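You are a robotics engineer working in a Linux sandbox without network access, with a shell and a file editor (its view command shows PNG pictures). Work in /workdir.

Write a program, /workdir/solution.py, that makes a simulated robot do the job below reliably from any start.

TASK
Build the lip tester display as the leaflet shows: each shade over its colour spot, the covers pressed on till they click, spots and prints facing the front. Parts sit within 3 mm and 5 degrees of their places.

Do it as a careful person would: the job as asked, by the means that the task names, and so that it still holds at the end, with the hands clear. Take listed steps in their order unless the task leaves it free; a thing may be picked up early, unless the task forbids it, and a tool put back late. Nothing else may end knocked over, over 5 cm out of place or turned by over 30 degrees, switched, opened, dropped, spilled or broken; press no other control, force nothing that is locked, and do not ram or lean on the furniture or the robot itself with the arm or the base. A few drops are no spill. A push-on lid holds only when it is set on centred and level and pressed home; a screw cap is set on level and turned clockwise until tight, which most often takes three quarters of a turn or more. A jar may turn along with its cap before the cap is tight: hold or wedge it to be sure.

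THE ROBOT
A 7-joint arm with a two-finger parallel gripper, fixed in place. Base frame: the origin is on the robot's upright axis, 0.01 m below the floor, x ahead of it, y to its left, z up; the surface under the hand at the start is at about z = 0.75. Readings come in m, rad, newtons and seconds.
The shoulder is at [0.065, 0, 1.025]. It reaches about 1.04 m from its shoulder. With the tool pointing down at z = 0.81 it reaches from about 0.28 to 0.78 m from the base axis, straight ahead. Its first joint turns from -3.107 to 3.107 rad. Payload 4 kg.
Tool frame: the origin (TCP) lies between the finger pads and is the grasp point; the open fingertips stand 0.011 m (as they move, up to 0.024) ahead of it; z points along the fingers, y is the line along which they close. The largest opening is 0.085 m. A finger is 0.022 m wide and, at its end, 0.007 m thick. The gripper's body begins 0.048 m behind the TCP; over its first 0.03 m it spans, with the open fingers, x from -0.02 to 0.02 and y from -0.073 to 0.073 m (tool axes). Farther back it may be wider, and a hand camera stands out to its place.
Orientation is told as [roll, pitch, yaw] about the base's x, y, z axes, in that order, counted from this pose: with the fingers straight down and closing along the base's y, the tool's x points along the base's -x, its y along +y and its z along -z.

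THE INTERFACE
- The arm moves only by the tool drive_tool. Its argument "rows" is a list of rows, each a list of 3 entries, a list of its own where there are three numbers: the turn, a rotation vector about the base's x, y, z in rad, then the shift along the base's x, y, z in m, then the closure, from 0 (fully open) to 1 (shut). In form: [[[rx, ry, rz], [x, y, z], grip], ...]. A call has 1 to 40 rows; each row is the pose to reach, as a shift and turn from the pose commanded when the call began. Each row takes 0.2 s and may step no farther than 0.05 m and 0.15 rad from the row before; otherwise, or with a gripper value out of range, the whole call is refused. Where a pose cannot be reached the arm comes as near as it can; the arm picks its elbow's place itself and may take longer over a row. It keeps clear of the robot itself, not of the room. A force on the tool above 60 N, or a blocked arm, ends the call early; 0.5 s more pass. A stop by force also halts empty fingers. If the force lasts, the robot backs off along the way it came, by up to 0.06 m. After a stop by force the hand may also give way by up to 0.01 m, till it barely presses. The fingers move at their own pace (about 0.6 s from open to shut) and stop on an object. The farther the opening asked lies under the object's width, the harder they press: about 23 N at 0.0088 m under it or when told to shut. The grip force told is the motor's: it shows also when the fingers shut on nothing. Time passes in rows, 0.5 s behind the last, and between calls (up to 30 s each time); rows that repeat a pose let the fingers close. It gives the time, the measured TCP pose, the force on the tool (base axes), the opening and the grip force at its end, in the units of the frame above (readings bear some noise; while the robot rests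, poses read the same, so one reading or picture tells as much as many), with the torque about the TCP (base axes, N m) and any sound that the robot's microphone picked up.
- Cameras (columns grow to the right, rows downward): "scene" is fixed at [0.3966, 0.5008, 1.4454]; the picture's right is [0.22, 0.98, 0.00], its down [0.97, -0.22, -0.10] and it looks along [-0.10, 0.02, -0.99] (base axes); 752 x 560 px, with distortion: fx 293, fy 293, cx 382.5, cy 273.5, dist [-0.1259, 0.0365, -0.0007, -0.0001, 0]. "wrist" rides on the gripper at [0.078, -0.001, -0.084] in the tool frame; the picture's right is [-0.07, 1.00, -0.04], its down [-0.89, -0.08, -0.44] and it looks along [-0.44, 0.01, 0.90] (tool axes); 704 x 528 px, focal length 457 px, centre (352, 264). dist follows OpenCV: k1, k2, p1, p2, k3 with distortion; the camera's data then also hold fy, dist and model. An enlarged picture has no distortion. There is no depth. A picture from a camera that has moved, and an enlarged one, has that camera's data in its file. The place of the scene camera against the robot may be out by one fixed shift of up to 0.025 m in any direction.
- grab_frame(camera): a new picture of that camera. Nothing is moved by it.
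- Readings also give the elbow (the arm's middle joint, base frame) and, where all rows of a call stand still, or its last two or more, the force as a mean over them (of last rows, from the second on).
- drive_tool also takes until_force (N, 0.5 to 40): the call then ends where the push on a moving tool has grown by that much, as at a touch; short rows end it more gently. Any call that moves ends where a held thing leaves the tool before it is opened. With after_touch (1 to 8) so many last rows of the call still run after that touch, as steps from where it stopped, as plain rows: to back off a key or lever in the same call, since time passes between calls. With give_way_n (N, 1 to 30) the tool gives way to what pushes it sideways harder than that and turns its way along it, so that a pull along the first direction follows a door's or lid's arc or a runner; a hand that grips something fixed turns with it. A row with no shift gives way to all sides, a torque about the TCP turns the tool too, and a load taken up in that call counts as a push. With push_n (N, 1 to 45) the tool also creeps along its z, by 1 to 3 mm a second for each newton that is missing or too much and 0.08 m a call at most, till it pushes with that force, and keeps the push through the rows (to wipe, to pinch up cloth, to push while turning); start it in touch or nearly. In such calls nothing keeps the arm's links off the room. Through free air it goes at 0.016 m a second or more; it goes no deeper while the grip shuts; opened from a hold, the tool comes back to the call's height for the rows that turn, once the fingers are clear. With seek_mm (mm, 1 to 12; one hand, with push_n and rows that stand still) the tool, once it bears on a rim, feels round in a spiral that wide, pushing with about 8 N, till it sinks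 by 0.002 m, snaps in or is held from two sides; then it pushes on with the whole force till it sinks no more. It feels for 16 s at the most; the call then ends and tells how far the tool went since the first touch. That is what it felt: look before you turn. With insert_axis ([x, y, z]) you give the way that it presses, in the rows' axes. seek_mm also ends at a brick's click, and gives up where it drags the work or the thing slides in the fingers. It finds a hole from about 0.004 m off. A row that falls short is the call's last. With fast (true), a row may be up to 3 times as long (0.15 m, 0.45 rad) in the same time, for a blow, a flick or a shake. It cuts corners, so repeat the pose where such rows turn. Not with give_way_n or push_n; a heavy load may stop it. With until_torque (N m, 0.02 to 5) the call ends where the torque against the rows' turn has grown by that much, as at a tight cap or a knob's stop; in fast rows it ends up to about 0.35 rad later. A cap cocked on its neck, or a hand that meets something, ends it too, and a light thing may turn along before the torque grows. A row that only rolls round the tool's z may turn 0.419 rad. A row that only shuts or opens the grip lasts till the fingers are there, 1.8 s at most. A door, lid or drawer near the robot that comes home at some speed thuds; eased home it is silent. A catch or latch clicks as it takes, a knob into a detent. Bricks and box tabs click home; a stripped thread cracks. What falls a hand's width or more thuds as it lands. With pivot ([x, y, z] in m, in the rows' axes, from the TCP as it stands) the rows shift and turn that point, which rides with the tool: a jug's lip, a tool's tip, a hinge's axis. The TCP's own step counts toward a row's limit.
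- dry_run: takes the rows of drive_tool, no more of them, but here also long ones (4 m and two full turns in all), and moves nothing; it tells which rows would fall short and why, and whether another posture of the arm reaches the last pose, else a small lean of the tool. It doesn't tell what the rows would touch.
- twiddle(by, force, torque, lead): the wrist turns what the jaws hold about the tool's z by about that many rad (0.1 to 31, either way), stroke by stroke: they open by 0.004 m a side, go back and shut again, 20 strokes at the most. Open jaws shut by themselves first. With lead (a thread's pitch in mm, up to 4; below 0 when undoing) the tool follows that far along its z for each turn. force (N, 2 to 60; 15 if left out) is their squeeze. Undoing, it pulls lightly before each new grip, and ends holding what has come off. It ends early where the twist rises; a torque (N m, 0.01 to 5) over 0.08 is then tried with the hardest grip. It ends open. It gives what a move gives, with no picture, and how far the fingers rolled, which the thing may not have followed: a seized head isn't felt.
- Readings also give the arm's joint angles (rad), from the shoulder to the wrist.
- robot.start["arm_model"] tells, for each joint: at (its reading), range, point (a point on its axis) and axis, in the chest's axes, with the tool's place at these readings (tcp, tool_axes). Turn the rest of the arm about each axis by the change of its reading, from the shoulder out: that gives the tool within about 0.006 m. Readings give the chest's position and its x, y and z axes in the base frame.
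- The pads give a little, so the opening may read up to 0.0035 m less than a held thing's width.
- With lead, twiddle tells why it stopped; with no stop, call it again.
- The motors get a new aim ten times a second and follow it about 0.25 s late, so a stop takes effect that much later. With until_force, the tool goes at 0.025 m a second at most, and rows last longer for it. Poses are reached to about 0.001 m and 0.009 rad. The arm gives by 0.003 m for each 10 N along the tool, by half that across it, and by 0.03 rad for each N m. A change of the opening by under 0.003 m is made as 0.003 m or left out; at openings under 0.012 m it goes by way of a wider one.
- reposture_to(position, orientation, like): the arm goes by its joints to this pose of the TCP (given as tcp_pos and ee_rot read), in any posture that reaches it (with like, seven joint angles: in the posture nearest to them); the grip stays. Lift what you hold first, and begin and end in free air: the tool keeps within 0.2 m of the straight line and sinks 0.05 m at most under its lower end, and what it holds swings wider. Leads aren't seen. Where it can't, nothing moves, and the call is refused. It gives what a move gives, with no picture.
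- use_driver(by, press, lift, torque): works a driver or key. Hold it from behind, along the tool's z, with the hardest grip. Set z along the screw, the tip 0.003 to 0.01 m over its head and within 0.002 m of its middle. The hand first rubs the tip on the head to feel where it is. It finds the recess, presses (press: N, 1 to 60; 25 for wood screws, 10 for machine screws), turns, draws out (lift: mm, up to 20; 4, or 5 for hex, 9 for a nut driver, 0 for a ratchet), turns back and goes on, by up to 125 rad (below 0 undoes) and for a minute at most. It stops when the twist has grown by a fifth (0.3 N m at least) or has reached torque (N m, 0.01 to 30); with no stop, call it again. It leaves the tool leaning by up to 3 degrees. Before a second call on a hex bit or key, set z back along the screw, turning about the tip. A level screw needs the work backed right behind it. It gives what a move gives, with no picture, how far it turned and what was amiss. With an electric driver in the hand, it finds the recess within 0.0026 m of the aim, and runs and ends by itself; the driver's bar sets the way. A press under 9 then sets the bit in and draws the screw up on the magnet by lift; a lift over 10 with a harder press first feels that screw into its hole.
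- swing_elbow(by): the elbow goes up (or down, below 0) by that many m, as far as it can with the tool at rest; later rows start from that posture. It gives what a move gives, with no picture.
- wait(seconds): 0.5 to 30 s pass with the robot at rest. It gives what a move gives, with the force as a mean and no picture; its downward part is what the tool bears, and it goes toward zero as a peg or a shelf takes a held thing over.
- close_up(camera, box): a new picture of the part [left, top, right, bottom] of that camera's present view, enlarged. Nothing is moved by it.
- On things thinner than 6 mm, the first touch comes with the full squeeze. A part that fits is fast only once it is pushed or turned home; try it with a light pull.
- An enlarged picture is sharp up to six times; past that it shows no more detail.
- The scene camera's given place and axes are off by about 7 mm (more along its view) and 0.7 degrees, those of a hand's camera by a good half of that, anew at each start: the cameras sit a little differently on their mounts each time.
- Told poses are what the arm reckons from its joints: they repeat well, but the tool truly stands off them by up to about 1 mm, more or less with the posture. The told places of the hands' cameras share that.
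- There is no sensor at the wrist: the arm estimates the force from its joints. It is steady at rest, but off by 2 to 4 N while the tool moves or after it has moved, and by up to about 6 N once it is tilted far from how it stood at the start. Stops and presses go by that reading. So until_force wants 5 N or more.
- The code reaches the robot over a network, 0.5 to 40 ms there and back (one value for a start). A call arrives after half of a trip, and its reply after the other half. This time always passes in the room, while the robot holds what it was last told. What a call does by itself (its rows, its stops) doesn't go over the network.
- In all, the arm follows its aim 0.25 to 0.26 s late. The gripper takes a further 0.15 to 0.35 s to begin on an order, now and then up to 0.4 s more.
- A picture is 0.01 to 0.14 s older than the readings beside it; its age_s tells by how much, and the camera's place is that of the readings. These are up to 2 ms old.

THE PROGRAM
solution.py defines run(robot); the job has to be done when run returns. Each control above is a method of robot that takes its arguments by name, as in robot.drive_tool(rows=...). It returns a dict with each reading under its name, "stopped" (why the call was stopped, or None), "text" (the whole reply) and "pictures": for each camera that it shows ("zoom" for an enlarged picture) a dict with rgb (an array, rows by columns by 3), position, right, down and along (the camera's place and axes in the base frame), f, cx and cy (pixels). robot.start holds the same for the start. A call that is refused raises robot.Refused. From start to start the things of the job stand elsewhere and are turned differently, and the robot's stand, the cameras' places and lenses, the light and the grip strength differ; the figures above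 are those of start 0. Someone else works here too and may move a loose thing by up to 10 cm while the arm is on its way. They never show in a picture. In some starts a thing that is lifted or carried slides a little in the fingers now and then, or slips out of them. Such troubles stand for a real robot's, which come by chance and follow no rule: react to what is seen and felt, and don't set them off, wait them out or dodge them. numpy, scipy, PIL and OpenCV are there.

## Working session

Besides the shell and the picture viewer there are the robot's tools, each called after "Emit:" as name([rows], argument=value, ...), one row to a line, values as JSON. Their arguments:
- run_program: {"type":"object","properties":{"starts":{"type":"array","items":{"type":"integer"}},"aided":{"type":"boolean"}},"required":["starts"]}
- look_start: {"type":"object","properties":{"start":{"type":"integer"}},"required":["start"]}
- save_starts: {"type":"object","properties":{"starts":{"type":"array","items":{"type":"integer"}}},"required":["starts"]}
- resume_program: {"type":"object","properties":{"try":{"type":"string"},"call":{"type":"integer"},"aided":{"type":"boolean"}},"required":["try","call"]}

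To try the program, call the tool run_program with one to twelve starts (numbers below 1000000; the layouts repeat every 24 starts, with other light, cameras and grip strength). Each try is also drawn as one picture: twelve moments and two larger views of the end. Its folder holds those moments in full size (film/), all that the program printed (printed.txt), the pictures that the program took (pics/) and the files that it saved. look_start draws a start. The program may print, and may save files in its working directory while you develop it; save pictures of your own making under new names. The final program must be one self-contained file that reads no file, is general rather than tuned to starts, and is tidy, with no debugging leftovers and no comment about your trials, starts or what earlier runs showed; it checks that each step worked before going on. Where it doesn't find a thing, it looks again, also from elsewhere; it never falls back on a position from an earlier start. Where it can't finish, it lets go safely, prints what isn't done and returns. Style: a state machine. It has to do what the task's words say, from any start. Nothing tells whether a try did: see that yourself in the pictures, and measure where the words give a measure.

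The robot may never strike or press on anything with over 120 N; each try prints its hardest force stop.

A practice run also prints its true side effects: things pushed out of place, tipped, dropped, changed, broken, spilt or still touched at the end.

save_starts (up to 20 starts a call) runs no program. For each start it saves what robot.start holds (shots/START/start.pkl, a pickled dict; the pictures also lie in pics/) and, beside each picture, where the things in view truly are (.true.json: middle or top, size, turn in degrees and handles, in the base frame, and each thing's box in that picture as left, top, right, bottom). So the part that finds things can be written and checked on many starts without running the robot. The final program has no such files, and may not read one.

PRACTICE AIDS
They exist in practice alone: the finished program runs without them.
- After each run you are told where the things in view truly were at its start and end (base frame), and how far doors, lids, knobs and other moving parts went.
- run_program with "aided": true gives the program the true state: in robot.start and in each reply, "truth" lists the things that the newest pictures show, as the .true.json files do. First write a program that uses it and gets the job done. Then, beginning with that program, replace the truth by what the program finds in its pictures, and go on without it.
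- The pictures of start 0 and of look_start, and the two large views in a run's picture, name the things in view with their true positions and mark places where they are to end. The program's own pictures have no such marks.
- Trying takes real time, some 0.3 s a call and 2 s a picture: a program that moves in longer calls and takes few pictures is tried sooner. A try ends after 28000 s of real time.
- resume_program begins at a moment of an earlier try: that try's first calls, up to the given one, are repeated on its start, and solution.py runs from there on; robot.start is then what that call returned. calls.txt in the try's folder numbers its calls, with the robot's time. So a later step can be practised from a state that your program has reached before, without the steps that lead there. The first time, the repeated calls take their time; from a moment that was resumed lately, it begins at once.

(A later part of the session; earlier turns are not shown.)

```bash
cd /workdir && cat src/70_scout*
```

```text
# ---------------------------------------------------------------- looking about

TABLE_HEIGHT = 0.745
WORK_AREA = (-0.25, -0.45), (1.0, 1.0)
SIDES = np.array([Z] + [level(bearing) * np.sin(tilt) + Z * np.cos(tilt)
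                        for tilt in (0.25, 0.45, 0.65, 0.85) for bearing in np.radians(np.arange(0, 360, 24))])


class Scout:
    """Carries the wrist camera about and keeps the scene up to date."""

    def __init__(self, arm):
        self.arm, self.scene, self.mount, self.held, self.held_gap = arm, None, np.eye(4), None, 0.0
        self.lens = View(arm.robot.grab_frame(camera='wrist')['pictures']['wrist'], self.mount)
        self.camera = inverse(arm.frame) @ self.lens.told
        self.views, self.at_first = [], []

    def hand(self):
        held = self.held.at(inverse(self.arm.frame) @ self.held.frame).solids() if self.held else ()
        return Hand(max(self.arm.gap, self.arm.opening), held)

    def way_to(self, goal):
        if self.scene is None:
            return route(self.arm.frame, goal, self.hand(), [], TABLE_HEIGHT)
        return route(self.arm.frame, goal, self.hand(), self.scene.obstacles([self.held]), self.scene.floor)

    def moving(self, move, *arguments, **options):
        """Makes a move of the arm; what is held goes along."""
        start = self.arm.frame
        arrived = move(*arguments, **options)
        if self.held:
            self.held.frame = self.arm.frame @ inverse(start) @ self.held.frame
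            if self.arm.dropped or self.arm.gap < 0.6 * self.held_gap:
                part, self.held = self.held, None
                self.scene.forget(part)
                raise Trouble(f'the {part.kind.name} slipped out of the fingers')
        return arrived

    def travel(self, goal):
        """Moves through free air."""
        for attempt in range(3):
            way = self.way_to(goal)
            if way is None:
                raise Trouble('there is no free way')
            arrived = self.moving(self.arm.follow, way, 0.8 if self.held or attempt else 1.0)
            if self.arm.bumped:
                raise Bump('the hand met something on its way')
            self.moving(self.arm.raise_elbow)
            if arrived:
                return
            if attempt and not self.held:
                self.arm.unwind()
        raise Trouble('the arm does not get there')

    def snap(self, points=None):
        """A picture from where the hand is, enlarged about the points if any are given."""
        if points is None:
            picture = self.arm.robot.grab_frame(camera='wrist')['pictures']['wrist']
        else:
            self.lens.told = self.arm.frame @ self.camera
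            pixels, size = self.lens.project(points), self.lens.size
            half = size * np.clip(((np.ptp(pixels, axis=0) + 90) / size).max(), 0.4, 1) / 2
            middle = np.clip((pixels.min(0) + pixels.max(0)) / 2, half, size - half)
            corners = np.r_[middle - half, middle + half].round(2).tolist()
            picture = self.arm.robot.close_up(camera='wrist', box=corners)['pictures']['zoom']
        return View(picture, self.mount, [solid.moved(self.arm.frame) for solid in finger_solids(self.arm.gap)])

    def aimed(self, eye, target, twist, leeway):
        """The tool pose that puts the camera at the eye, aimed at the target within a leeway that spares the arm."""
        outward = level(heading(target - SHOULDER) + twist)
        along = unit(target - eye)
        relief = swing(along, -Z - 0.2 * outward)
        along = turn(relief * min(1, leeway / (np.linalg.norm(relief) + 1e-9))) @ along
        down = unit(np.cross(along, np.cross(outward, Z)))
        return pose(eye, np.c_[np.cross(down, along), down, along]) @ inverse(self.camera)

    def look_at(self, points, earlier=(), slant=0.5, facing=None, but=(), headroom=0.1, twist=0.0, near=0.24):
        """Takes a picture of the points from a new side, about this slant off the vertical. None if it cannot."""
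        target, few = points.mean(0), points[::len(points) // 30 + 1]
        nearest = max(near, 2.3 * np.linalg.norm(points - target, axis=1).max())
        merits = -np.abs(np.arccos(SIDES[:, 2]) - slant)
        if earlier:
            known = unit([view.eye - target for view in earlier])
            merits += 2 * np.minimum(np.arccos(np.clip(SIDES @ known.T, -1, 1)).min(1), 0.7)
        if facing is not None:
            merits += np.where(SIDES @ facing > 0.3, 2 * SIDES @ facing, -np.inf)
        variants = (0, 0.2), (0.08, 0.2), (0.17, 0.2), (0.04, 0.0)
        frames = np.array([self.aimed(target + side * (nearest + extra), target, twist, leeway)
                           for extra, leeway in variants for side in SIDES])
        merits = np.concatenate([merits - 2 * extra for extra, _ in variants]) - strain(frames)
        merits -= 0.5 * np.linalg.norm((frames - self.arm.frame)[:, :3, 3], axis=1)
        merits[frames[:, 2, 3] < self.scene.floor + headroom] = -np.inf
        past_fingers = in_sight(np.vstack([apply(frame, few) for frame in inverse(frames)]), self.camera[:3, 3],
                                [(finger_solids(self.arm.opening), 0.002)]).reshape(len(frames), -1)
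        hiding = [(self.scene.solids(but) + self.scene.clutter, 0.002)]
        for index in np.nonzero(np.isfinite(merits))[0]:
            eye = (frames[index] @ self.camera)[:3, 3]
            merits[index] += 4 * (in_sight(few, eye, hiding) & past_fingers[index]).mean()
        hand, solids = self.hand(), self.scene.obstacles()
        for index in np.argsort(-merits)[:min(80, np.isfinite(merits).sum())]:
            if hand.room(frames[[index]], solids, 0.03)[0] >= 0.03 and self.way_to(frames[index]):
                self.travel(frames[index])
                return self.snap(points)
        return None

    def look_round(self, points, slants, **options):
        views = []
        for slant in slants:
            views += filter(None, [self.look_at(points, views, slant, **options)])
        return views

    def look_over(self, place, radius, slants):
        """Pictures of a patch of the table."""
        ring = [np.r_[place[:2], self.scene.floor + 0.03] + radius * level(angle) for angle in np.arange(12) * np.pi / 6]
        return self.look_round(np.array(ring), slants)

    def sweep(self, radius, height, pitch, bearings):
        """Pictures from an arc about the shoulder, looking down and by the pitch outward."""
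        views = []
        for outward in map(level, np.radians(bearings)):
            eye, right = np.r_[SHOULDER[:2], TABLE_HEIGHT + height] + radius * outward, np.cross(outward, Z)
            self.travel(pose(eye, turn(right * pitch) @ np.c_[right, -outward, -Z]) @ inverse(self.camera))
            views.append(self.snap())
        return views

    def survey(self, offset):
        """Pictures of the whole table from high above, this many degrees off the usual places."""
        return (self.sweep(0.46, 0.455, 0.0, np.array([80, 50, 20, -10, -35]) - offset)
                + self.sweep(0.72, 0.455, 0.0, np.arange(-25, 90, 22) - offset))

    # ---- checking what is known

    def refit(self, part, views, slack=0.003):
        """A copy of the part fitted to the views."""
        solids = self.scene.solids([part])
        if between(part.axis, Z) > 0.08 and len(views) > 1:
            return fit_lying(part, views, solids)
        return fit_standing(part, views, solids, slack)

    def glance(self, part, least, slack=0.002, sure=0.0):
        """The part's pose, corrected by a picture from where the hand is. None if that shows it is not there."""
        views = [self.snap()]
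        if sum(len(points) for _, points, _ in visible_edges(part, views, self.scene.solids([part]))) < 30:
            return part.frame
        seen = self.refit(part, views, slack)
        return None if seen.match < least else seen.frame if seen.match > sure else part.frame

    def mid_slot(self, frame):
        """The pose of a strip in the rack, set upright in the middle of its slot: drawn out askew, it would wedge."""
        rack = self.scene.rack.at(self.glance(self.scene.rack, 0.0, 0.003, sure=0.7))
        local = inverse(rack.frame) @ frame
        middle = rack.seat(local[0, 3] / MM / rack.scale, RACK_SLOTS[0][1], 5, np.pi * (local[0, 0] < 0))
        return middle if np.less(apart(middle, frame), (0.004, 0.2)).all() else frame

    def inspect(self, part):
        """Looks closely at a part and corrects its place. False if the pictures show that it is not there."""
        views = self.look_round(part.skin(), (0.55, 0.55) if part.upright else (0.5, 0.5, 0.3),
                                but=self.scene.group(part))
        fitted = self.refit(part, views, 0.004)
        if fitted.match < 0.75 and part.upright and len(views) > 1:
            askew = fit_askew(part, views, self.scene.solids([part]))
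            fitted = askew if askew.match > max(0.7, fitted.match + 0.12) else fitted
        part.match, part.views = fitted.match, [] if part.known else views
        if part.match > FOUND:
            self.scene.move(part, fitted.frame)
        return part.match > FOUND or not visible_edges(part, views, self.scene.solids([part]))

    def read_faces(self, part, reading):
        """Looks at a part's front and back in turn, the nearer one first. Gives its pose for each, and the reading."""
        sides, half = [part.at(part.frame), turned_over(part, Z)], part.kind.solids[0].half / MM
        for side in sorted(sides, key=lambda s: s.frame[:3, 1] @ (SHOULDER - s.centre)):
            points = np.array([side.point(*half * (x, -1, z)) for x in np.linspace(-0.85, 0.85, 7) for z in (1.1, 2)])
            views = []
            for _ in range(2):
                views += filter(None, [self.look_at(points, views, 0.8, -side.frame[:3, 1], [part])])
                result = reading(side, views + part.views, self.scene.solids([part]))
                if result is not None:
                    yield side.frame, result
                    break

    def read_shade(self, tube):
        """The colour of a tube's body. A shiny gloss shows it best from low down."""
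        views = tube.views
        if tube.kind is GLOSS and tube.upright:
            body = np.array([tube.point(*level(z) * 9 + Z * z) for z in range(25, 50)])
            low_views = self.look_round(body, (0.85,), but=[tube])
            views = low_views if self.refit(tube, low_views, 0.002).match > 0.4 else views
        return side_colour(tube, views, self.scene.solids([tube]), *(28, 49) if tube.kind is GLOSS else (6, 24))

    def study(self, part):
        """Finds out which way round a part stands, and its shade or those of its spots."""
        about = pose(axes=turn(Z * np.pi))
        if part.kind in (LIPSTICK, GLOSS):
            part.colour = self.read_shade(part)
            part.known = part.colour is not None
        elif part.kind in (PANEL, TRAY):
            sides = [fit(part.at(frame), part.views, resting(part, 0.001), self.scene.solids([part]), 0.002)
                     for frame in (part.frame, part.frame @ about)]
            part.frame = best_of(sides).frame
            part.known = abs(sides[0].match - sides[1].match) > 0.1
        elif part.kind in BARS:
            for frame, spots in self.read_faces(part, spot_colours):
                part.frame, part.colour, part.known = frame if spots else frame @ about, spots or None, True
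                if spots:
                    break
        elif part.kind in CARDS:
            for frame, printed in self.read_faces(part, printed_poses):
                if printed or part.upright:
                    part.frame, part.known = printed[0] if printed else frame @ about, True
                    break
        part.views = []

    def study_new(self):
        """Studies what has just been found, now that it is known what may hide it."""
        for part in self.scene.parts:
            if part.views and not part.known:
                self.study(part)
            part.views = []

    # ---- finding things

    def find_base(self):
        """Finds the base, and by it the table's height, the size of the kit and how the camera sits."""
        chart, yaws = Chart(self.views, *WORK_AREA, 0.004), np.radians(np.arange(0, 360, 3))
        base = best_of(chart.search(Part(BASE, pose(Z * TABLE_HEIGHT), scale), yaws, 1)[0]
                       for scale in (0.94, 0.98, 1.02, 1.06))
        ways, self.scene = resting(base, 0.01, 0.01), Scene(base)
        views = self.views + self.look_round(base.skin(), (0.0, 0.65, 0.65, 0.65), but=[base], headroom=0.27)
        mount = np.eye(4)
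        for reach in (0.016, 0.016, 0.012, 0.003):
            trials = []
            for yaw in (0, np.pi):
                self.mount[:] = mount
                side = fit(base.at(base.seat(0, 0, 0, yaw)), views, ways, reach=reach, sizing=0.03, mounting=1)
                trials.append((side, self.mount.copy()))
            base, mount = max(trials, key=lambda trial: trial[0].match)
        self.mount[:] = mount if base.match >= 0.65 else np.eye(4)
        if base.match < 0.65:
            raise Trouble('the display base was not found')
        self.scene, self.views = Scene(base), views

    def calibrate(self):
        """Refines the camera's mount with near pictures of the base, taken with the hand turned this way and that."""
        scene, base, views = self.scene, self.scene.base, list(self.views)
        for twist, share in ((-1.5, 1.0), (-1.5, 0.3), (0.0, 0.3), (1.5, 0.3), (1.5, 1.0)):
            points = base.centre + share * (base.skin() - base.centre)
            views += self.look_round(points, (0.3,), but=[base], twist=twist, near=0.17)
        for reach in (0.004, 0.002):
            fit(base, views, resting(base, 0.01, 0.01), scene.solids([base]), reach, sizing=0.03, mounting=1)
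        for part in scene.parts[1:]:
            part.frame, part.scale = shifted(part.frame, Z * (base.frame[2, 3] - scene.floor)), base.scale
        scene.floor, scene.scale = base.frame[2, 3], base.scale

    def find_large(self):
        """Finds the rack with what stands in it, the tray and the bars."""
        scene, chart = self.scene, Chart(self.views, *WORK_AREA, 0.004)
        for guess in scene.standing(FULL_RACK, chart, 4):
            extent = np.vstack([guess.skin(), guess.skin() + Z * 0.15])
            views = self.look_round(extent, (0.5, 0.6), headroom=0.27)
            near = Chart(self.views + views, guess.centre - 0.2, guess.centre + 0.2, 0.003)
            found = scene.standing(FULL_RACK, near, 3)
            if found and found[0].match > 0.68:
                break
        else:
            raise Trouble('the rack was not found')
        rack = scene.add(Part(RACK, found[0].frame, scene.scale))
        for kind, y, yaw in RACK_SLOTS:
            scene.add(Part(kind, rack.seat(0, y, 5, yaw), scene.scale), rack).views = near.views
        self.views = near.views
        if not scene.adopt(scene.standing(TRAY, chart, 3), 1):
            raise Trouble('the tray was not found')
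        bars = scene.adopt(scene.standing(LIPSTICK_BAR, chart, 3)
                           + scene.standing(GLOSS_BAR, chart, 3), 2)
        self.find_cartons(self.views)
        self.calibrate()
        for part in [rack, *scene.all(TRAY), *bars]:
            self.inspect(part)
        marks = np.array([whiteness(bar, scene.solids([bar])) for bar in bars])
        for bar, mark in zip(bars, marks):
            bar.kind = LIPSTICK_BAR if mark > marks.sum() - mark else GLOSS_BAR
        self.study_new()

    def find_leaflets(self, views):
        floor = self.scene.floor
        self.scene.clutter = list(filter(None, (board_through(heap, floor) for heap in heaps_in(views, (), floor))))

    def find_cartons(self, views):
        scene = self.scene
        leaflets = [solid for solid in scene.clutter if not solid.round]
        heaps = heaps_in(views, scene.solids() + leaflets, scene.floor)
        scene.clutter = leaflets + list(filter(None, (carton_under(heap, scene.floor) for heap in heaps)))

    def find(self, kind, views, low, high, sure=0.72):
        """Searches the views for missing things of a kind, and looks closely at each that seems to be one."""
        scene, chart = self.scene, Chart(views, low, high, 0.002 if kind.tubes else 0.003)
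        count = 100 if kind is LIPSTICK else 20 if kind.tubes else 5
        for search in (partial(scene.standing, count=count), scene.tumbled):
            refuted = []
            for part in search(kind, chart) if scene.lacks(kind) else ():
                if not scene.lacks(kind) or part.match < sure - 0.32 or len(refuted) == 3:
                    break
                fresh = all(np.linalg.norm(part.centre - place) > 0.008 for place in refuted)
                if fresh and not scene.taken(part, scene.solids()) and not self.confirm(part, sure):
                    refuted.append(part.centre)

    def mistaken(self, part):
        """Whether this is the other bar, or a thing that lay here while all parts of its kind stood elsewhere."""
        scene = self.scene
        if part.kind in BARS and sum(other.kind in BARS for other in scene.parts) == 1:
            return (whiteness(part, scene.solids([part])) > 0) != (part.kind is LIPSTICK_BAR)
        elsewhere = [other for other in self.at_first
                     if other.kind is part.kind and np.linalg.norm(other.centre - part.centre) > 0.02]
        solids = [solid for other in self.at_first for solid in other.solids()]
        return (len(elsewhere) == STOCK[part.kind]
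                and agreement(part, visible_edges(part, self.views, solids)) > 0.55 * part.match)

    def confirm(self, part, sure):
        """Adds a missing part to the scene if a close look bears out that it is there."""
        scene = self.scene
        if scene.lacks(part.kind):
            self.inspect(scene.add(part, part.holder or scene.holder_of(part)))
            if part.match > sure and not (self.mistaken(part) or scene.taken(part, scene.solids([part, part.holder]))):
                scene.missed.pop(part.kind, None)
            else:
                scene.forget(part)
        return part in scene.parts

    def follow(self, holder, views):
        """Finds the base, the rack or the tray again near where it was."""
        scene = self.scene
        chart = Chart(views, holder.centre - 0.3, holder.centre + 0.3, 0.003)
        guesses = [holder] + chart.search(holder.at(pose(Z * scene.floor, holder.frame[:3, :3])), np.radians(np.arange(-60, 61, 2)), 3)
        trials = []
        for frame in [guess.frame for guess in guesses]:
            scene.move(holder, frame)
            trials.append(self.refit(holder, views, 0.006))
        best = best_of(trials)
        scene.move(holder, (best if best.match > max(FOUND, trials[0].match + 0.05) else trials[0]).frame)

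    def review(self, views):
        """Holds what is known against new pictures: follows holders that moved and forgets parts that are gone."""
        scene = self.scene
        shown = [part for part in scene.parts
                 if any(view.frames(part.skin()).mean() > 0.7 for view in views)]
        for part in shown:
            if part.kind not in STOCK:
                self.follow(part, views)
        bearing = [part.holder for part in scene.parts]
        if any(part.kind in BARS and part.holder is scene.base for part in scene.parts):
            bearing += scene.all(PANEL)
        for part in shown:
            if part.kind in STOCK and part not in bearing and visible_edges(part, views, scene.solids([part])):
                if self.refit(part, views).match < FOUND and not self.inspect(part):
                    scene.miss(part)
```

```bash
cd /workdir && sed -n 1,270p src/80_job*
```

```text
# ---------------------------------------------------------------- the job

TRIES = 12
LEEWAY = 0.041
SAG = 0.009


class Seat:
    """A place of the display: what belongs there, on which other seat's part, where, and how deep it goes in."""

    def __init__(self, kind, below, foot, depth=0, spot=None):
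        self.kind, self.below, self.foot, self.depth, self.spot = kind, below, foot, depth, spot
        self.part = None

    @property
    def filled(self):
        """The part that is there, or one as it will be."""
        return self.part or Part(self.kind, self.place.frame, self.below.filled.scale)

    @property
    def place(self):
        holder = self.below.filled
        return Place(holder, holder.seat(*self.foot), self.depth * MM * holder.scale)

    def holds(self, part):
        """Whether a part is at this seat."""
        distance, angle = apart(part.frame, self.place.frame)
        return distance < 0.004 and (between(part.axis, Z) if part.kind.tubes else angle) < 0.07

    def barred_by(self, part):
        return any(solid.distance(self.filled.skin()).min() < 0 for solid in part.solids())


def leaflet(base):
    """The seats, step by step."""
    ground = Seat(BASE, None, None)
    ground.part = base
    left, right, cup, strip, header = (Seat(kind, ground, foot) for kind, foot in BASE_SLOTS)
    low, high = Seat(LIPSTICK_BAR, ground, (0, -15, 44), 12), Seat(GLOSS_BAR, ground, (0, 31.5, 84), 12)
    lipsticks, glosses = ([Seat(kind, bar, (x, 0, 5), spot=spot) for spot, x in enumerate(POCKETS)]
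                          for kind, bar in ((LIPSTICK, low), (GLOSS, high)))
    covers = [Seat(COVER, lipstick, (0, 0, 28), 22) for lipstick in lipsticks]
    return [[left, right], [low], [high], lipsticks, glosses, covers, [cup], [strip], [header]]


class Job:
    """The state machine. Each state is a method that returns the next one."""

    def __init__(self, robot):
        self.arm = Arm(robot)
        self.scout = Scout(self.arm)
        self.scene = self.seat = self.part = self.place = self.origin = self.transfer = self.stroke = self.hover = None
        self.steps, self.tries, self.homes = [], Counter(), {}
        self.parking, self.jostled, self.misses, self.shortfall = False, False, 0, 0.0

    @property
    def seats(self):
        return list(itertools.chain(*self.steps))

    def run(self):
        state = self.survey
        while state:
            try:
                state = state()
            except (Trouble, self.arm.robot.Refused) as trouble:
                state = self.after(trouble, state)
        missing = Counter(seat.kind.name for seat in self.seats if not seat.part)
        if self.steps and not missing:
            print('The display is built.')
        else:
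            print('Not done:', ', '.join(f'{count} x {name}' for name, count in missing.items()) or 'the whole display')

    def after(self, trouble, state):
        """The state that follows a trouble."""
        print(f'{state.__name__}: {trouble}')
        self.tries[self.seat] += 5 if isinstance(trouble, Bump) else 1
        self.misses += isinstance(trouble, Bump)
        if state == self.finish:
            return None
        if self.tries[self.seat] > (TRIES if self.steps else 2):
            return self.finish
        return self.recover if self.steps else self.survey

    # ---- finding out what to do

    def survey(self):
        """Finds everything on the table."""
        scout = self.scout
        self.arm.unwind()
        scout.scene = None
        scout.views = overview = scout.survey(6 * self.tries[None])
        outlook = scout.sweep(0.58, 0.6, 0.5, np.arange(85, -15, -19))
        scout.find_base()
        scout.find_leaflets(outlook)
        scout.find_large()
        scene = self.scene = scout.scene
        tray = scene.all(TRAY)[0]
        scout.views += scout.look_over(tray.centre, 0.15, (0.0, 0.5, 0.5))
        for kind in (GLOSS, CUP, LIPSTICK, COVER):
            area = (tray.centre - 0.25, tray.centre + 0.25) if kind in (GLOSS, COVER) else WORK_AREA
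            scout.find(kind, scout.views, *area)
        scout.study_new()
        scout.find_cartons(scout.views)
        scout.views, scout.at_first = overview, [part.at(part.frame) for part in scene.parts]
        self.steps = leaflet(scene.base)
        return self.choose

    def choose(self):
        """Picks the next seat of the leaflet, and a part and a grip for it."""
        scene, self.part = self.scene, None
        if self.jostled:
            return self.resight
        for seat in self.seats:
            seat.part = seat.part if seat.part in scene.parts else None
        step = next((step for step in self.steps if not all(seat.part for seat in step)), [])
        seats = sorted((seat for seat in step if not seat.part),
                       key=lambda seat: -np.linalg.norm(seat.place.frame[:3, 3] - SHOULDER))
        self.seat = seats[0] if seats else None
        self.tries[self.seat] += 1
        if self.tries[self.seat] > TRIES:
            return self.finish
        if not seats:
            return self.tidy
        kind = self.seat.kind
        loose = [part for part in scene.all(kind) if part not in [seat.part for seat in step]]
        if len(loose) < len(seats):
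            return self.search
        self.part = next((part for part in loose if not part.known and not part.roll), None)
        if self.part:
            return self.examine
        if kind is STRIP and self.plan_rack_pull() or kind is LIPSTICK and len(seats) == 4 and self.plan_base_pull(np.inf):
            return self.slide
        pairs = self.matches(seats, loose)
        for seat, part in pairs:
            if seat.holds(part):
                self.seat, self.part, part.holder = seat, part, seat.below.part
                return self.press if part.kind is COVER else self.check
        pairs = [(seat, part) for seat, part in pairs if not any(seat.barred_by(p) for p in loose if p is not part)]
        relays = [(self.seat, seat.part) for seat in step if seat.part and seat.kind is PANEL]
        if self.plan_direct(seats, pairs) or self.plan_regrip(pairs) or self.plan_direct(seats, relays):
            self.part = self.transfer.part
            return self.approach
        if kind in (CUP, STRIP, HEADER) and self.plan_base_pull(5):
            return self.slide
        low = [part for part in loose if not part.upright or part.kind in BARS]
        self.stroke = first_of(plan_drag(part, scene.obstacles([part])) for part in low)
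        if self.stroke:
            return self.drag
        print(f'choose: no grip brings a {kind.name} to its place')
        return self.search

    def examine(self):
        """Looks again at the parts whose shade or front is in doubt."""
        for part in [part for part in self.scene.all(self.seat.kind) if not part.known]:
            self.part = part
            if not self.scout.inspect(part):
                raise Trouble(f'the {part.kind.name} is not where it was')
            self.scout.study(part)
        return self.choose

    def matches(self, seats, loose):
        """The pairs of a seat and a part that may go there: a shade goes over its spot."""
        if self.seat.spot is None:
            return list(itertools.product(seats, loose))
        bar = self.seat.below.part
        if bar.colour is None:
            self.scout.study(bar)
        if bar.colour is None:
            raise Trouble('the spots cannot be seen')
        order, clearness = pair_shades([bar.colour[seat.spot] for seat in seats], [part.colour for part in loose])
        if clearness < 0.35 and self.tries[self.seat] < 4:
            for part in loose:
                part.known = False
            raise Trouble('the shades are hard to tell')
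        return [(seat, loose[index]) for seat, index in zip(seats, order)]

    def transfer_of(self, part, start, goal):
        plan = plan_transfer(part.at(start), goal, self.scene.obstacles([part]), self.scene.floor)
        return plan and plan._replace(part=part)

    def plan_direct(self, seats, pairs):
        for seat in seats:
            plans = [self.transfer_of(part, part.frame, seat.place.frame) for other, part in pairs if other is seat]
            if any(plans):
                self.seat, self.place, self.parking = seat, seat.place, False
                self.transfer = min(filter(None, plans), key=lambda plan: plan.cost)
                return True
        return False

    def plan_regrip(self, pairs):
        """Plans to put a part down, once or twice, so that it can then be taken with a grip that suits its seat."""
        for seat, part in pairs:
            stops = self.scene.stops(part) + self.scene.stands(part)
            firsts = {stop: self.transfer_of(part, part.frame, stop.frame) for stop in stops}
            lasts = {stop: any(firsts.values()) and self.transfer_of(part, stop.frame, seat.place.frame)
                     for stop in stops}
            costs = {(a, b): firsts[a].cost + lasts[b].cost + HOPELESS * (a is not b)
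                     for a, b in itertools.product(stops, stops) if firsts[a] and lasts[b]}
            for a, b in sorted(costs, key=costs.get):
                if a is b or self.transfer_of(part, a.frame, b.frame):
                    self.transfer, self.place, self.parking = firsts[a], a, True
                    return True
        return False

    # ---- making room

    def strayed(self, holder, motion=np.eye(4)):
        """Whether a holder, after this motion, is too far from where it belongs."""
        distance, angle = apart(motion @ holder.frame, self.homes.get(holder, holder.frame))
        return distance > LEEWAY or angle > 0.4

    def plan_nearer(self, holder, handles, demands, steps, penalty):
        """Plans a slide of a holder toward the arm, if that makes the demands easier to meet."""
        def drawback(motion):
            return reach_drawback(demands, motion) + (penalty if self.strayed(holder, motion) else 0)

        sides = [np.sign(handle.frame[:2, 1] @ (handle.centre - SHOULDER)[:2]) for handle in handles]
        self.stroke = first_of(plan_slide(holder, handle, side, drawback, steps, self.scene)
                               for handle, side in zip(handles, sides))
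        return self.stroke

    def plan_rack_pull(self):
        """Plans a slide that brings the cards in the rack well within reach."""
        scene, rack = self.scene, self.scene.rack
        demands = [pick_demand(part, seat.place.frame, scene.obstacles(scene.group(rack)))
                   for seat in self.seats for part in scene.group(rack) if part.kind is seat.kind]
        handles = [part for part in scene.group(rack) if part.kind is STRIP and part.upright]
        return self.plan_nearer(rack, handles, demands, 28, 2.5)

    def plan_base_pull(self, penalty):
        """Plans a slide of the base, if one of its last seats would be out of reach."""
        scene, last = self.scene, [seat for seat in self.seats if seat.kind in (CUP, STRIP, HEADER) and not seat.part]
        built = [scene.base] + [seat.filled for seat in self.seats if seat not in last]
        demands = [seat_demand(seat.filled, [solid for part in built for solid in part.solids()]) for seat in last]
        return (reach_drawback(demands, pose(0.012 * level(heading(scene.base.centre)))) >= HOPELESS
                and self.plan_nearer(scene.base, [scene.base, *scene.all(LIPSTICK_BAR)], demands, 4, penalty))

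    def slide(self):
        """Slides a holder a short way with the sides of the open fingers, and looks where it got to."""
        arm, holder, frames = self.arm, self.stroke.holder, self.stroke.frames[:9]
        arm.opening = SLIDE_GAP
        self.scout.travel(shifted(frames[0], Z * HOVER))
        if self.scout.glance(holder, 0.4, 0.003) is not None:
            self.homes.setdefault(holder, holder.frame)
            self.hover, give = arm.frame, unit((frames[-1] - frames[0])[:3, 3]) * 0.006
            arm.line_to(frames[0], 0.005, until_force=8)
            if apart(arm.frame, frames[0])[0] < 0.005:
                arm.line_to(shifted(frames[-1], give), 0.004, until_force=25)
                arm.shift(-give, 0.004)
                reached = min(frames, key=lambda frame: apart(frame, arm.frame))
                self.scene.move(holder, reached @ inverse(frames[0]) @ holder.frame)
            self.rise()
        self.scout.follow(holder, self.scout.look_over(holder.centre, 0.14, (0.3, 0.5)))
        return self.choose

    def drag(self):
        """Draws a part away from its neighbours with the fingertips on its top."""
        arm, (self.part, top, shift, travel) = self.arm, self.stroke
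        arm.opening = 0
        self.scout.travel(shifted(top, Z * 0.035))
        if self.scout.glance(self.part, 0.4) is not None:
            self.hover = arm.frame
            arm.line_to(shifted(top, -Z * 0.006), 0.002, until_force=6)
            if apart(arm.frame, top)[0] < 0.004:
                pressed = shifted(arm.frame, -Z * 0.0025)
                arm.drive([shifted(pressed, shift * max(share, 0)) for share in np.linspace(-0.2, 1, 17)])
                self.scene.move(self.part, shifted(self.part.frame, travel))
            self.rise()
        return self.review
```

```bash
cd /workdir && sed -n '271,$p' src/80_job*; cat build.py dev/debug_tail.py dev/drop.py dev/mkdrop.sh
```

```text
    def tidy(self):
        """Pushes the rack back if it was pulled far, and looks the finished display over."""
        scene, rack = self.scene, self.scene.rack
        if self.strayed(rack):
            def drawback(motion):
                return np.linalg.norm(np.divide(apart(motion @ rack.frame, self.homes[rack]), (0.01, 0.1)))

            side = np.sign(rack.frame[:3, 1] @ (rack.frame - self.homes[rack])[:3, 3])
            self.stroke = plan_slide(rack, rack, side, drawback, 28, scene)
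            if self.stroke:
                return self.slide
            print('tidy: the rack cannot be pushed back')
        self.resight()
        return self.finish if all(seat.part in scene.parts for seat in self.seats) else self.choose

    # ---- bringing a part to its place

    def approach(self):
        """Hovers over the part and makes sure of its place."""
        _, part, grip, pick, _ = self.transfer
        self.arm.opening = opening_at(pick, grip.width, self.scene.obstacles([part]))
        self.scout.travel(shifted(pick, Z * HOVER))
        seen = self.scout.glance(part, 0.5)
        if seen is None:
            raise Trouble(f'the {part.kind.name} is not where it was')
        if part.kind is STRIP:
            seen = self.scout.mid_slot(seen)
        self.transfer = self.transfer._replace(pick=seen @ inverse(part.frame) @ pick)
        part.frame = seen
        return self.pick

    def pick(self):
        _, part, grip, pick, _ = self.transfer
        arm, opening, self.hover = self.arm, self.arm.opening, shifted(pick, Z * HOVER)
        arm.line_to(self.hover, 0.005)
        arm.line_to(pick, 0.005, until_force=8)
        if apart(arm.frame, pick)[0] > 0.003:
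            raise Trouble(f'the fingers met something on their way to the {part.kind.name}')
        if self.tries[self.seat] < 4 and self.scout.glance(part, 0.45 if part.kind in CARDS else 0.65) is None:
            raise Trouble(f'the {part.kind.name} is not between the fingers')
        arm.open_to(0)
        if not -0.004 < arm.gap - grip.width < 0.0025 or arm.gap < 0.001:
            arm.open_to(opening)
            raise Trouble(f'the fingers did not close on the {part.kind.name}')
        self.origin, self.misses = Place(part.holder, part.frame), 0
        self.scene.lift(part)
        for seat in self.seats:
            seat.part = None if seat.part is part else seat.part
        self.scout.held, self.scout.held_gap, part.frame = part, arm.gap, arm.frame @ inverse(grip.frame)
        self.rise()
        wary = self.origin.holder and self.tries[self.seat] < 8
        return self.put_back if wary and self.scout.glance(self.origin.holder, 0.35, 0.004) is None else self.carry

    def put_back(self):
        """Sets a part down again that has wedged and brought its holder up with it."""
        print(f'pick: the {self.origin.holder.kind.name} has moved with the {self.part.kind.name}')
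        self.place, self.parking, self.hover = self.origin, True, self.arm.frame
        self.scout.moving(self.arm.line_to, self.transfer.pick, 0.003, until_force=20)
        return self.release

    def carry(self):
        """Takes the part over its place."""
        part, grip = self.transfer.part, self.transfer.grip
        cost, release = plan_release(part, grip, self.place.frame, self.scene.obstacles([part]), least=-0.0005)
        if not np.isfinite(cost):
            self.misses += 1
            raise Trouble(f'the {part.kind.name} cannot be set down as it is held')
        self.transfer = self.transfer._replace(release=inverse(self.place.frame) @ release)
        self.scout.travel(shifted(release @ grip.frame, Z * HOVER))
        return self.align

    def align(self):
        """Looks at the place once more, and at a tube that was turned up, which a slide would have put askew."""
        part, holder, target = self.part, self.place.holder, self.place.frame @ self.transfer.release
        turned_up = part.kind.tubes and self.origin.frame[2, 2] < 0.9
        wary = not self.misses and self.tries[self.seat] < 4
        seen = holder and self.scout.glance(holder, 0.42, 0.003, sure=0.64)
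        if seen is not None:
            target = seen @ inverse(holder.frame) @ target
        elif holder and wary:
            self.misses += 1
            raise Trouble(f'the {holder.kind.name} is not seen where it was')
        if turned_up and wary and firmness(part, self.scout.snap()) < 0.4:
            self.misses += 1
            raise Trouble(f'the {part.kind.name} has slid in the fingers')
        self.transfer = self.transfer._replace(release=target)
        return self.insert

    def insert(self):
        """Lowers the part till it bears. If that is early, it is on the rim or has sagged: it feels for the opening."""
        part, target, arm, move = self.transfer.part, self.transfer.release, self.arm, self.scout.moving
        home = target @ inverse(part.frame) @ arm.frame
        leaning, self.hover = between(target[:3, 2], self.place.frame[:3, 2]) > 0.05, shifted(home, Z * HOVER)
        depth = 0.005 if leaning else self.place.depth
        arm.sounds.clear()
        move(arm.line_to, shifted(self.hover, -Z * 0.005), 0.005)
        if move(arm.line_to, shifted(home, Z * (depth + 0.004)), 0.005, until_force=8):
            move(arm.line_to, shifted(home, -Z * (0 if leaning else 0.009)), 0.002, until_force=10 if depth else 6)
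        if depth and (arm.frame - home)[2, 3] > 0.003:
            move(arm.shift, Z * ((home - arm.frame)[2, 3] - (0 if leaning else 0.009)), 0.002, until_force=14)
        if depth and max(depth - 0.004, 0.003) < (arm.frame - home)[2, 3] < depth + SAG:
            self.jostled = True
            move(arm.seek)
        self.shortfall = (arm.frame - home)[2, 3]
        if self.shortfall > (HOVER if self.parking and self.misses else max(depth - 0.004, SAG)):
            raise Trouble(f'the {part.kind.name} does not go into its place')
        return self.release

    def release(self):
        """Lets go. The tall header first comes to rest between the barely open fingers."""
        part, arm, width = self.part, self.arm, self.transfer.grip.width
        self.scout.held, part.frame, part.holder = None, self.place.frame, self.place.holder
        if part.kind is HEADER:
            arm.open_to(width + 0.0037)
            arm.rest(6)
            arm.shift(Z * 0.035, 0.002)
        else:
            arm.open_to(min(width + 0.009, opening_at(arm.frame, width, self.scene.obstacles([part]))))
        self.rise()
        return self.review if self.parking else {COVER: self.press, HEADER: self.straighten}.get(part.kind, self.check)

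    def straighten(self):
        """If the header has come to lean in its slot, it is pinched upright and let go once more."""
        arm, home = self.arm, self.transfer.release @ self.transfer.grip.frame
        arm.rest(3)
        seen = self.scout.glance(self.part, 0.6)
        self.tries[self.part] += 1
        if seen is None or between(seen[:3, 2], Z) < 0.021 or self.tries[self.part] > 8:
            return self.check
        arm.opening, self.hover = 0.032, arm.frame
        arm.line_to(shifted(home, Z * HOVER), 0.005)
        arm.line_to(shifted(home, Z * 0.003), 0.005, until_force=8)
        arm.open_to(0)
        return self.release

    def press(self):
        """Presses a cover home with the shut fingertips, unless it has clicked already."""
        cover, arm = self.part, self.arm
        if 'snap' in arm.sounds:
            return self.check
        top = plan_press(cover, self.scene.obstacles([cover, cover.holder]))
        if top is None:
            raise Trouble('the fingertips cannot get onto the cover')
        arm.opening = 0
        self.scout.travel(shifted(top, Z * 0.035))
        if self.scout.glance(cover, 0.45) is None and not self.scout.inspect(cover):
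            raise Trouble('the cover is not on its lipstick')
        self.scout.travel(shifted(top, Z * 0.02))
        self.hover, rest = shifted(top, Z * 0.04), arm.force[2]
        arm.line_to(shifted(top, -Z * 0.006), 0.003, until_force=8)
        pushed = 0.0
        while 'snap' not in arm.sounds and arm.force[2] - rest < 45 and pushed < 0.04 and (arm.frame - top)[2, 3] > -0.004:
            arm.shift(-Z * 0.004, 0.0021)
            pushed += 0.004
        home = 'snap' in arm.sounds or abs((arm.frame - top)[2, 3] + 0.001) < 0.0015 and self.tries[self.seat] > 2
        arm.shift(Z * pushed, 0.008)
        self.rise()
        if not home:
            raise Trouble('the cover did not click')
        return self.check

    def check(self):
        """Looks whether the part sits in its place, from more sides if there is any doubt."""
        part, scout = self.part, self.scout
        plain = self.shortfall < 0.003 and scout.refit(part, [scout.snap()]).match > 0.7
        if not plain and not (scout.inspect(part) and self.seat.holds(part)):
            part.frame = self.seat.place.frame
            raise Trouble(f'the {part.kind.name} does not sit in its place')
        if part.kind in BARS and part.colour is None:
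            scout.study(part)
        self.seat.part = part if self.seat.holds(part) else None
        self.arm.sounds.clear()
        return self.choose

    def rise(self):
        """Goes straight back up from among the things."""
        hover, self.hover = self.hover, None
        if hover is not None:
            self.scout.moving(self.arm.shift, Z * (hover - self.arm.frame)[2, 3], 0.009)

    # ---- after a trouble

    def recover(self):
        """Gets the hand clear. What it holds is tried again, and then put down for a new grip."""
        scout = self.scout
        self.rise()
        if not scout.held:
            return self.review
        self.misses, self.jostled = self.misses + 1, True
        if self.misses > 1:
            places = [self.origin] + self.scene.stops(scout.held)
            self.place, self.parking = places[(self.misses // 2 - 1) % len(places)], True
        return self.carry

    def review(self):
        """Looks again round the part that was last handled."""
        scout, scene, part = self.scout, self.scene, self.part
        self.arm.opening = OPEN
        if part:
            views = scout.look_over(part.centre, 0.17, (0.0, 0.5, 0.5))
            scout.review(views)
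            if part in scene.parts and not (scout.inspect(part) and (part.holder or part.match > 0.7)):
                scene.miss(part)
            for kind in STOCK:
                scout.find(kind, views, part.centre - 0.3, part.centre + 0.3)
            scout.study_new()
        return self.choose

    def resight(self):
        """Looks whether the display has moved or lost a part."""
        self.arm.opening, self.jostled = OPEN, False
        self.scout.review(self.scout.look_over(self.scene.base.centre, 0.16, (0.2, 0.5)))
        return self.choose

    def search(self):
        """Looks over the whole table for what is missing."""
        self.arm.opening, tries = OPEN, self.tries[self.seat]
        self.tries[self.seat] += 2
        views = self.scout.survey(3 * (1 + tries % 4))
        self.scout.review(views)
        for seat in self.seats:
            if seat.kind is self.seat.kind and not any(seat.barred_by(part) for part in self.scene.all(seat.kind)):
                part = seat.filled
                part.holder = seat.below.part
                self.scout.confirm(part, 0.65)
        for kind in STOCK:
            self.scout.find(kind, views, *WORK_AREA, sure=max(0.72 - 0.015 * tries, 0.64))
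        self.scout.find_cartons(views)
        self.scout.study_new()
        return self.choose

    def finish(self):
        """Sets down what is still held where it was taken, and lifts the hand clear."""
        self.rise()
        if self.scout.held:
            pick, width = self.transfer.pick, self.transfer.grip.width
            with suppress(Trouble):
                self.scout.travel(shifted(pick, Z * HOVER))
            self.hover = self.arm.frame
            self.arm.shift(Z * (self.scene.floor - self.arm.frame[2, 3]), 0.004, until_force=6)
            self.arm.open_to(width + 0.009)
            self.scout.held = None
            self.rise()
        self.scout.travel(frames_of(np.array([[0.7, 0.45, 0.4, 0, 0, 0]]))[0])


def run(robot):
    Job(robot).run()
"""python3 build.py [debug|none] : joins src/*.py; 'debug' appends dev/debug_tail.py"""
import glob, sys
text = '\n\n'.join(open(f).read().rstrip('\n') + '\n' for f in sorted(glob.glob('/workdir/src/*.py')))
open('/workdir/dev/sol.py', 'w').write(text)
mode = sys.argv[1] if len(sys.argv) > 1 else 'final'
if mode != 'none':
    open('/workdir/solution.py', 'w').write(text + ('' if mode == 'final' else '\n\n' + open(f'/workdir/dev/{mode}_tail.py').read()))
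import time, pickle, sys, traceback
np.set_printoptions(precision=1, suppress=True, linewidth=200)
_log = open('log.txt', 'w')
_S = {'truth': [], 't': 0, 'pic': 0, 'n': 0}
def LOG(*a):
    print('%4d %4d' % (_S['n'], _S['t']), *a, file=_log, flush=True)
class _Robot:
    def __init__(s, r): s.r, s.start, s.Refused = r, r.start, r.Refused; _S['truth'] = r.start.get('truth') or []
    def __getattr__(s, name):
        def call(**kw):
            _S['n'] += 1
            r = getattr(s.r, name)(**kw)
            if r.get('pictures'): _S['truth'] = r.get('truth') or []; _S['picture'] = list(r['pictures'].values())[0]
            _S['t'] = r.get('time_s', _S['t'])
            if (r.get('stopped') and 'until_force' not in kw) or 'out of reach' in r['text'] or r.get('heard'):
                LOG('   !!', name, r.get('stopped'), r.get('heard'), 'SHORT' * ('out of reach' in r['text']), r.get('joint angles'))
            return r
        return call
_NAMES = {'side panel': 'stepped side panel', 'lipstick': 'matt lipstick', 'lip gloss': 'sealed lip gloss', 'cover': 'lipstick cover'}
def _err(part, axes=np.eye(3)):
    T = [t for t in _S['truth'] if t['name'] == _NAMES.get(part.kind.name, part.kind.name)]
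    if not T: return '-'
    t = min(T, key=lambda t: np.linalg.norm(t['centre'] - part.centre))
    return 'err%s yaw %s tilt %s' % ((part.centre - t['centre']) @ axes * 1e3, '-' if part.kind.tubes else '%.1f' % np.degrees(wrap(heading(part.frame[:3, 0]) - np.radians(t['yaw']))), t['tilt'])
def _wrap(cls, name, after):
    f = getattr(cls, name)
    def g(self, *a, **k):
        r = f(self, *a, **k); after(self, r, *a, **k); return r
    g.__name__ = name; setattr(cls, name, g)
_wrap(Scout, 'refit', lambda s, r, part, views, *a, **k: LOG('  refit', [n for n in (sys._getframe(2).f_code.co_name, sys._getframe(3).f_code.co_name) if n != 'glance'][0], part.kind.name, 'lying' * (not part.upright), len(views), '%.2f' % r.match, 'd', (r.centre - part.centre) * 1e3, _err(r)))
_wrap(Scout, 'study', lambda s, r, part: LOG('  study', part.kind.name, part.centre * 1e3, None if part.colour is None else np.round(part.colour, 3).tolist(), _err(part)))
_wrap(Scout, 'find_base', lambda s, r: LOG('base %.2f scale %.3f' % (s.scene.base.match, s.scene.scale), _err(s.scene.base)))
def _chosen(s, r):
    t = s.transfer
    if r == s.approach: LOG('CHOOSE', t.part.kind.name, s.seat.foot, 'parking' * s.parking, 'cost %.1f' % t.cost, 'width %.0f' % (t.grip.width * 1e3), 'tilt %.0f' % np.degrees(between(t.grip.frame[:3, 2], -Z)), t.grip.frame[:3, 3] * 1e3, 'lean %.0f' % np.degrees(between(t.release[:3, 2], Z)))
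_wrap(Job, 'choose', _chosen)
_wrap(Job, 'pick', lambda s, r: LOG('  picked gap %.1f' % (s.arm.gap * 1e3), 'q', np.array(s.arm.joints), 'F', s.arm.force))
_wrap(Job, 'put_back', lambda s, r: LOG('NOTE PUT BACK'))
_wrap(Scout, 'calibrate', lambda s, r: LOG('calib %.2f scale %.3f' % (s.scene.base.match, s.scene.scale), len(s.scene.base.views), _err(s.scene.base), s.mount[:3, 3] * 1e3, rotvec_of(s.mount) * 1e3, 'clutter', ''.join('Bo'[c.round] for c in s.scene.clutter)))
def _after(s, r, trouble, state):
    LOG('TROUBLE', state.__name__, trouble, '->', r and r.__name__, 'tcp', s.arm.frame[:3, 3] * 1e3, 'gap %.1f' % (s.arm.gap * 1e3))
_wrap(Job, 'after', _after)
def _over(s, r, place, *a):
    LOG('  look_over', len(r), [(t['name'][-9:], np.round(np.array(t['centre']) * 1e3).astype(int).tolist(), t['yaw'], t['tilt']) for t in _S['truth'] if t.get('tilt', 0) > 5])
_wrap(Scout, 'look_over', _over)
_align = Job.align
def align(s):
    try: return _align(s)
    finally:
        part = s.transfer.part; view = View(_S['picture'], s.scout.mount, [x.moved(s.arm.frame) for x in finger_solids(s.arm.gap)])
        LOG('  in hand: belief', _err(part), 'firm %.2f' % firmness(part, view) if part.kind.tubes else '', 'lying' * int(s.origin.frame[2, 2] < .9))
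Job.align = align
_insert = Job.insert
def insert(s):
    _S['home'] = s.transfer.release @ inverse(s.transfer.part.frame) @ s.arm.frame
    try: return _insert(s)
    finally: LOG('   down', (s.arm.frame - _S['home'])[:3, 3] * 1e3, 'F', s.arm.force, 'q', np.array(s.arm.joints))
Job.insert = insert
_seek = Arm.seek
def seek(s): LOG('   seek', (s.frame - _S['home'])[:3, 3] * 1e3); _seek(s)
Arm.seek = seek
_wrap(Job, 'slide', lambda s, r: LOG('NOTE slide', s.stroke.holder.kind.name, len(s.stroke.frames) - 1, 'from home', np.array(apart(s.stroke.holder.frame, s.homes.get(s.stroke.holder, s.stroke.holder.frame))) * [1e3, 57.3]))
_wrap(Job, 'drag', lambda s, r: LOG('NOTE drag', s.part.kind.name, s.stroke.travel * 1e3))
_wrap(Job, 'straighten', lambda s, r: r == s.release and LOG('NOTE again'))
_follow = Scout.follow
def follow(s, h, views):
    f = h.frame; _follow(s, h, views); d = np.array(apart(f, h.frame)) * [1e3, 57.3]
    if d[0] > 3: LOG('NOTE follow', h.kind.name, d)
Scout.follow = follow
_wrap(Scene, 'forget', lambda s, r, p: sys._getframe(2).f_code.co_name != 'confirm' and LOG('NOTE forget', p.kind.name, p.centre * 1e3, '%.2f' % p.match))
_wrap(Job, 'plan_regrip', lambda s, r, pairs: LOG('NOTE regrip', r, r and s.place.frame[:3, 2:].T.ravel() * [1, 1, 1, 1e3, 1e3, 1e3]))
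_pair = pair_shades
def pair_shades(a, b):
    r = _pair(a, b)
    if len(a) == 4: LOG('NOTE' * int(r[1] < .5), 'clear %.2f' % r[1])
    return r
_white = whiteness
def whiteness(*a):
    r = _white(*a); LOG('NOTE' * int(abs(r) < .15), 'white %.2f' % r); return r
_choose = Job.choose
def choose(s):
    sc = s.scene; ix = lambda p: sc.parts.index(p) if p in sc.parts else None
    _S.setdefault('states', {})[_S['n']] = dict(parts=[(p.kind.name, p.frame, p.colour, ix(p.holder)) for p in sc.parts], clutter=[(c.frame, c.half, c.round) for c in sc.clutter],
        vacant=list(sc.vacant), floor=sc.floor, scale=sc.scale, mount=s.scout.mount.copy(), seats=[ix(x.part) for x in s.seats], homes={ix(h): f for h, f in s.homes.items()}, opening=s.arm.opening, tool=s.arm.frame)
    pickle.dump(_S['states'], open('states.pkl', 'wb'))
    return _choose(s)
Job.choose = choose
def _verdict(robot):
    T = robot.grab_frame(camera='scene').get('truth')
    if not T: return
    b = [t for t in T if t['name'] == 'display base'][0]; k = max(b['size']) / 0.230
    base = Part(BASE, pose(np.array(b['centre']) - Z * 0.012 * k, turn(Z * np.radians(b['yaw']))), k); out = []
    for seat in itertools.chain(*leaflet(base)):
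        p = seat.filled; C = [t for t in T if t['name'] == _NAMES.get(p.kind.name, p.kind.name)]
        if not C: continue
        t = min(C, key=lambda t: np.linalg.norm(t['centre'] - p.centre)); e = (t['centre'] - p.centre) @ base.frame[:3, :3] * 1e3
        yaw = 0 if p.kind.tubes else np.degrees(wrap(np.radians(t['yaw'] - b['yaw'])))
        if (np.linalg.norm(e) > 2.2 or abs(yaw) > 2 or t['tilt'] > 1) and not (p.kind is COVER and np.linalg.norm(e) > 20): out.append('%s%s y%.0f t%d' % (p.kind.name, e, yaw, t['tilt']))
    LOG('NOTE VERDICT', out or 'all within 2.2 mm')
def run(robot):
    import resource
    t0 = time.time()
    try: Job(_Robot(robot)).run()
    except Exception: LOG(traceback.format_exc()); print(traceback.format_exc()[-400:])
    _verdict(robot)
    LOG('real', int(time.time() - t0), 'cpu', int(time.process_time()), 'MB', resource.getrusage(0).ru_maxrss // 1000)
# development only: lets go of parts on purpose to practise the recoveries
import zlib
_drop = {'rows': None, 'done': Counter()}
_pick = Job.pick
def pick(s):
    kind = s.transfer.part.kind
    rng = _drop.setdefault('rng', np.random.default_rng(zlib.crc32(s.scene.base.frame.tobytes())))
    _drop['rows'] = None
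    if _drop['done'][kind] < 1 and rng.random() < CHANCE.get(kind, 0):
        _drop['rows'] = int(rng.choice([0, 1, 2, 3, 4, 5, 6, 8, 10])); _drop['done'][kind] += 1
    return _pick(s)
Job.pick = pick
_armfollow = Arm.follow
def _f(s, way, pace):
    k = _drop['rows']
    if k is None: return _armfollow(s, way, pace)
    _drop['rows'] = None
    if s.opening > 0: return _armfollow(s, way, pace)
    frames = rows_along(way, pace); k = min(k, max(len(frames) - 4, 0)); c = 1 - (s.gap + 0.008) / OPEN
    rows = [[rotvec_of(f @ inverse(s.frame)).tolist(), (f - s.frame)[:3, 3].tolist(), 1.0 if i < k else float(c)] for i, f in enumerate(frames[:k + 3])]
    s.note(s.robot.drive_tool(rows=rows)); s.rest(1); s.open_to(0); s.dropped = s.gap < 0.002
    LOG('NOTE DROP', k, 'gap %.1f' % (s.gap * 1e3))
    return False
Arm.follow = _f
_finish = Job.finish
def finish(s):
    if s.seat and s.seat.kind not in (PANEL, *BARS) and not s.scout.held and s.seat in s.seats:
        LOG('NOTE GIVEUP', s.seat.kind.name)
        bad = [x for x in s.seats if x.kind is s.seat.kind and not x.part]
        s.steps = [[x for x in st if x not in bad and x.below not in bad] for st in s.steps]
        return s.choose
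    return _finish(s)
Job.finish = finish
#!/bin/sh
cd /workdir && python3 build.py debug && echo "CHANCE = {$1}" >> solution.py && cat dev/drop.py >> solution.py && python3 -c "import ast;ast.parse(open('/workdir/solution.py').read())"
```

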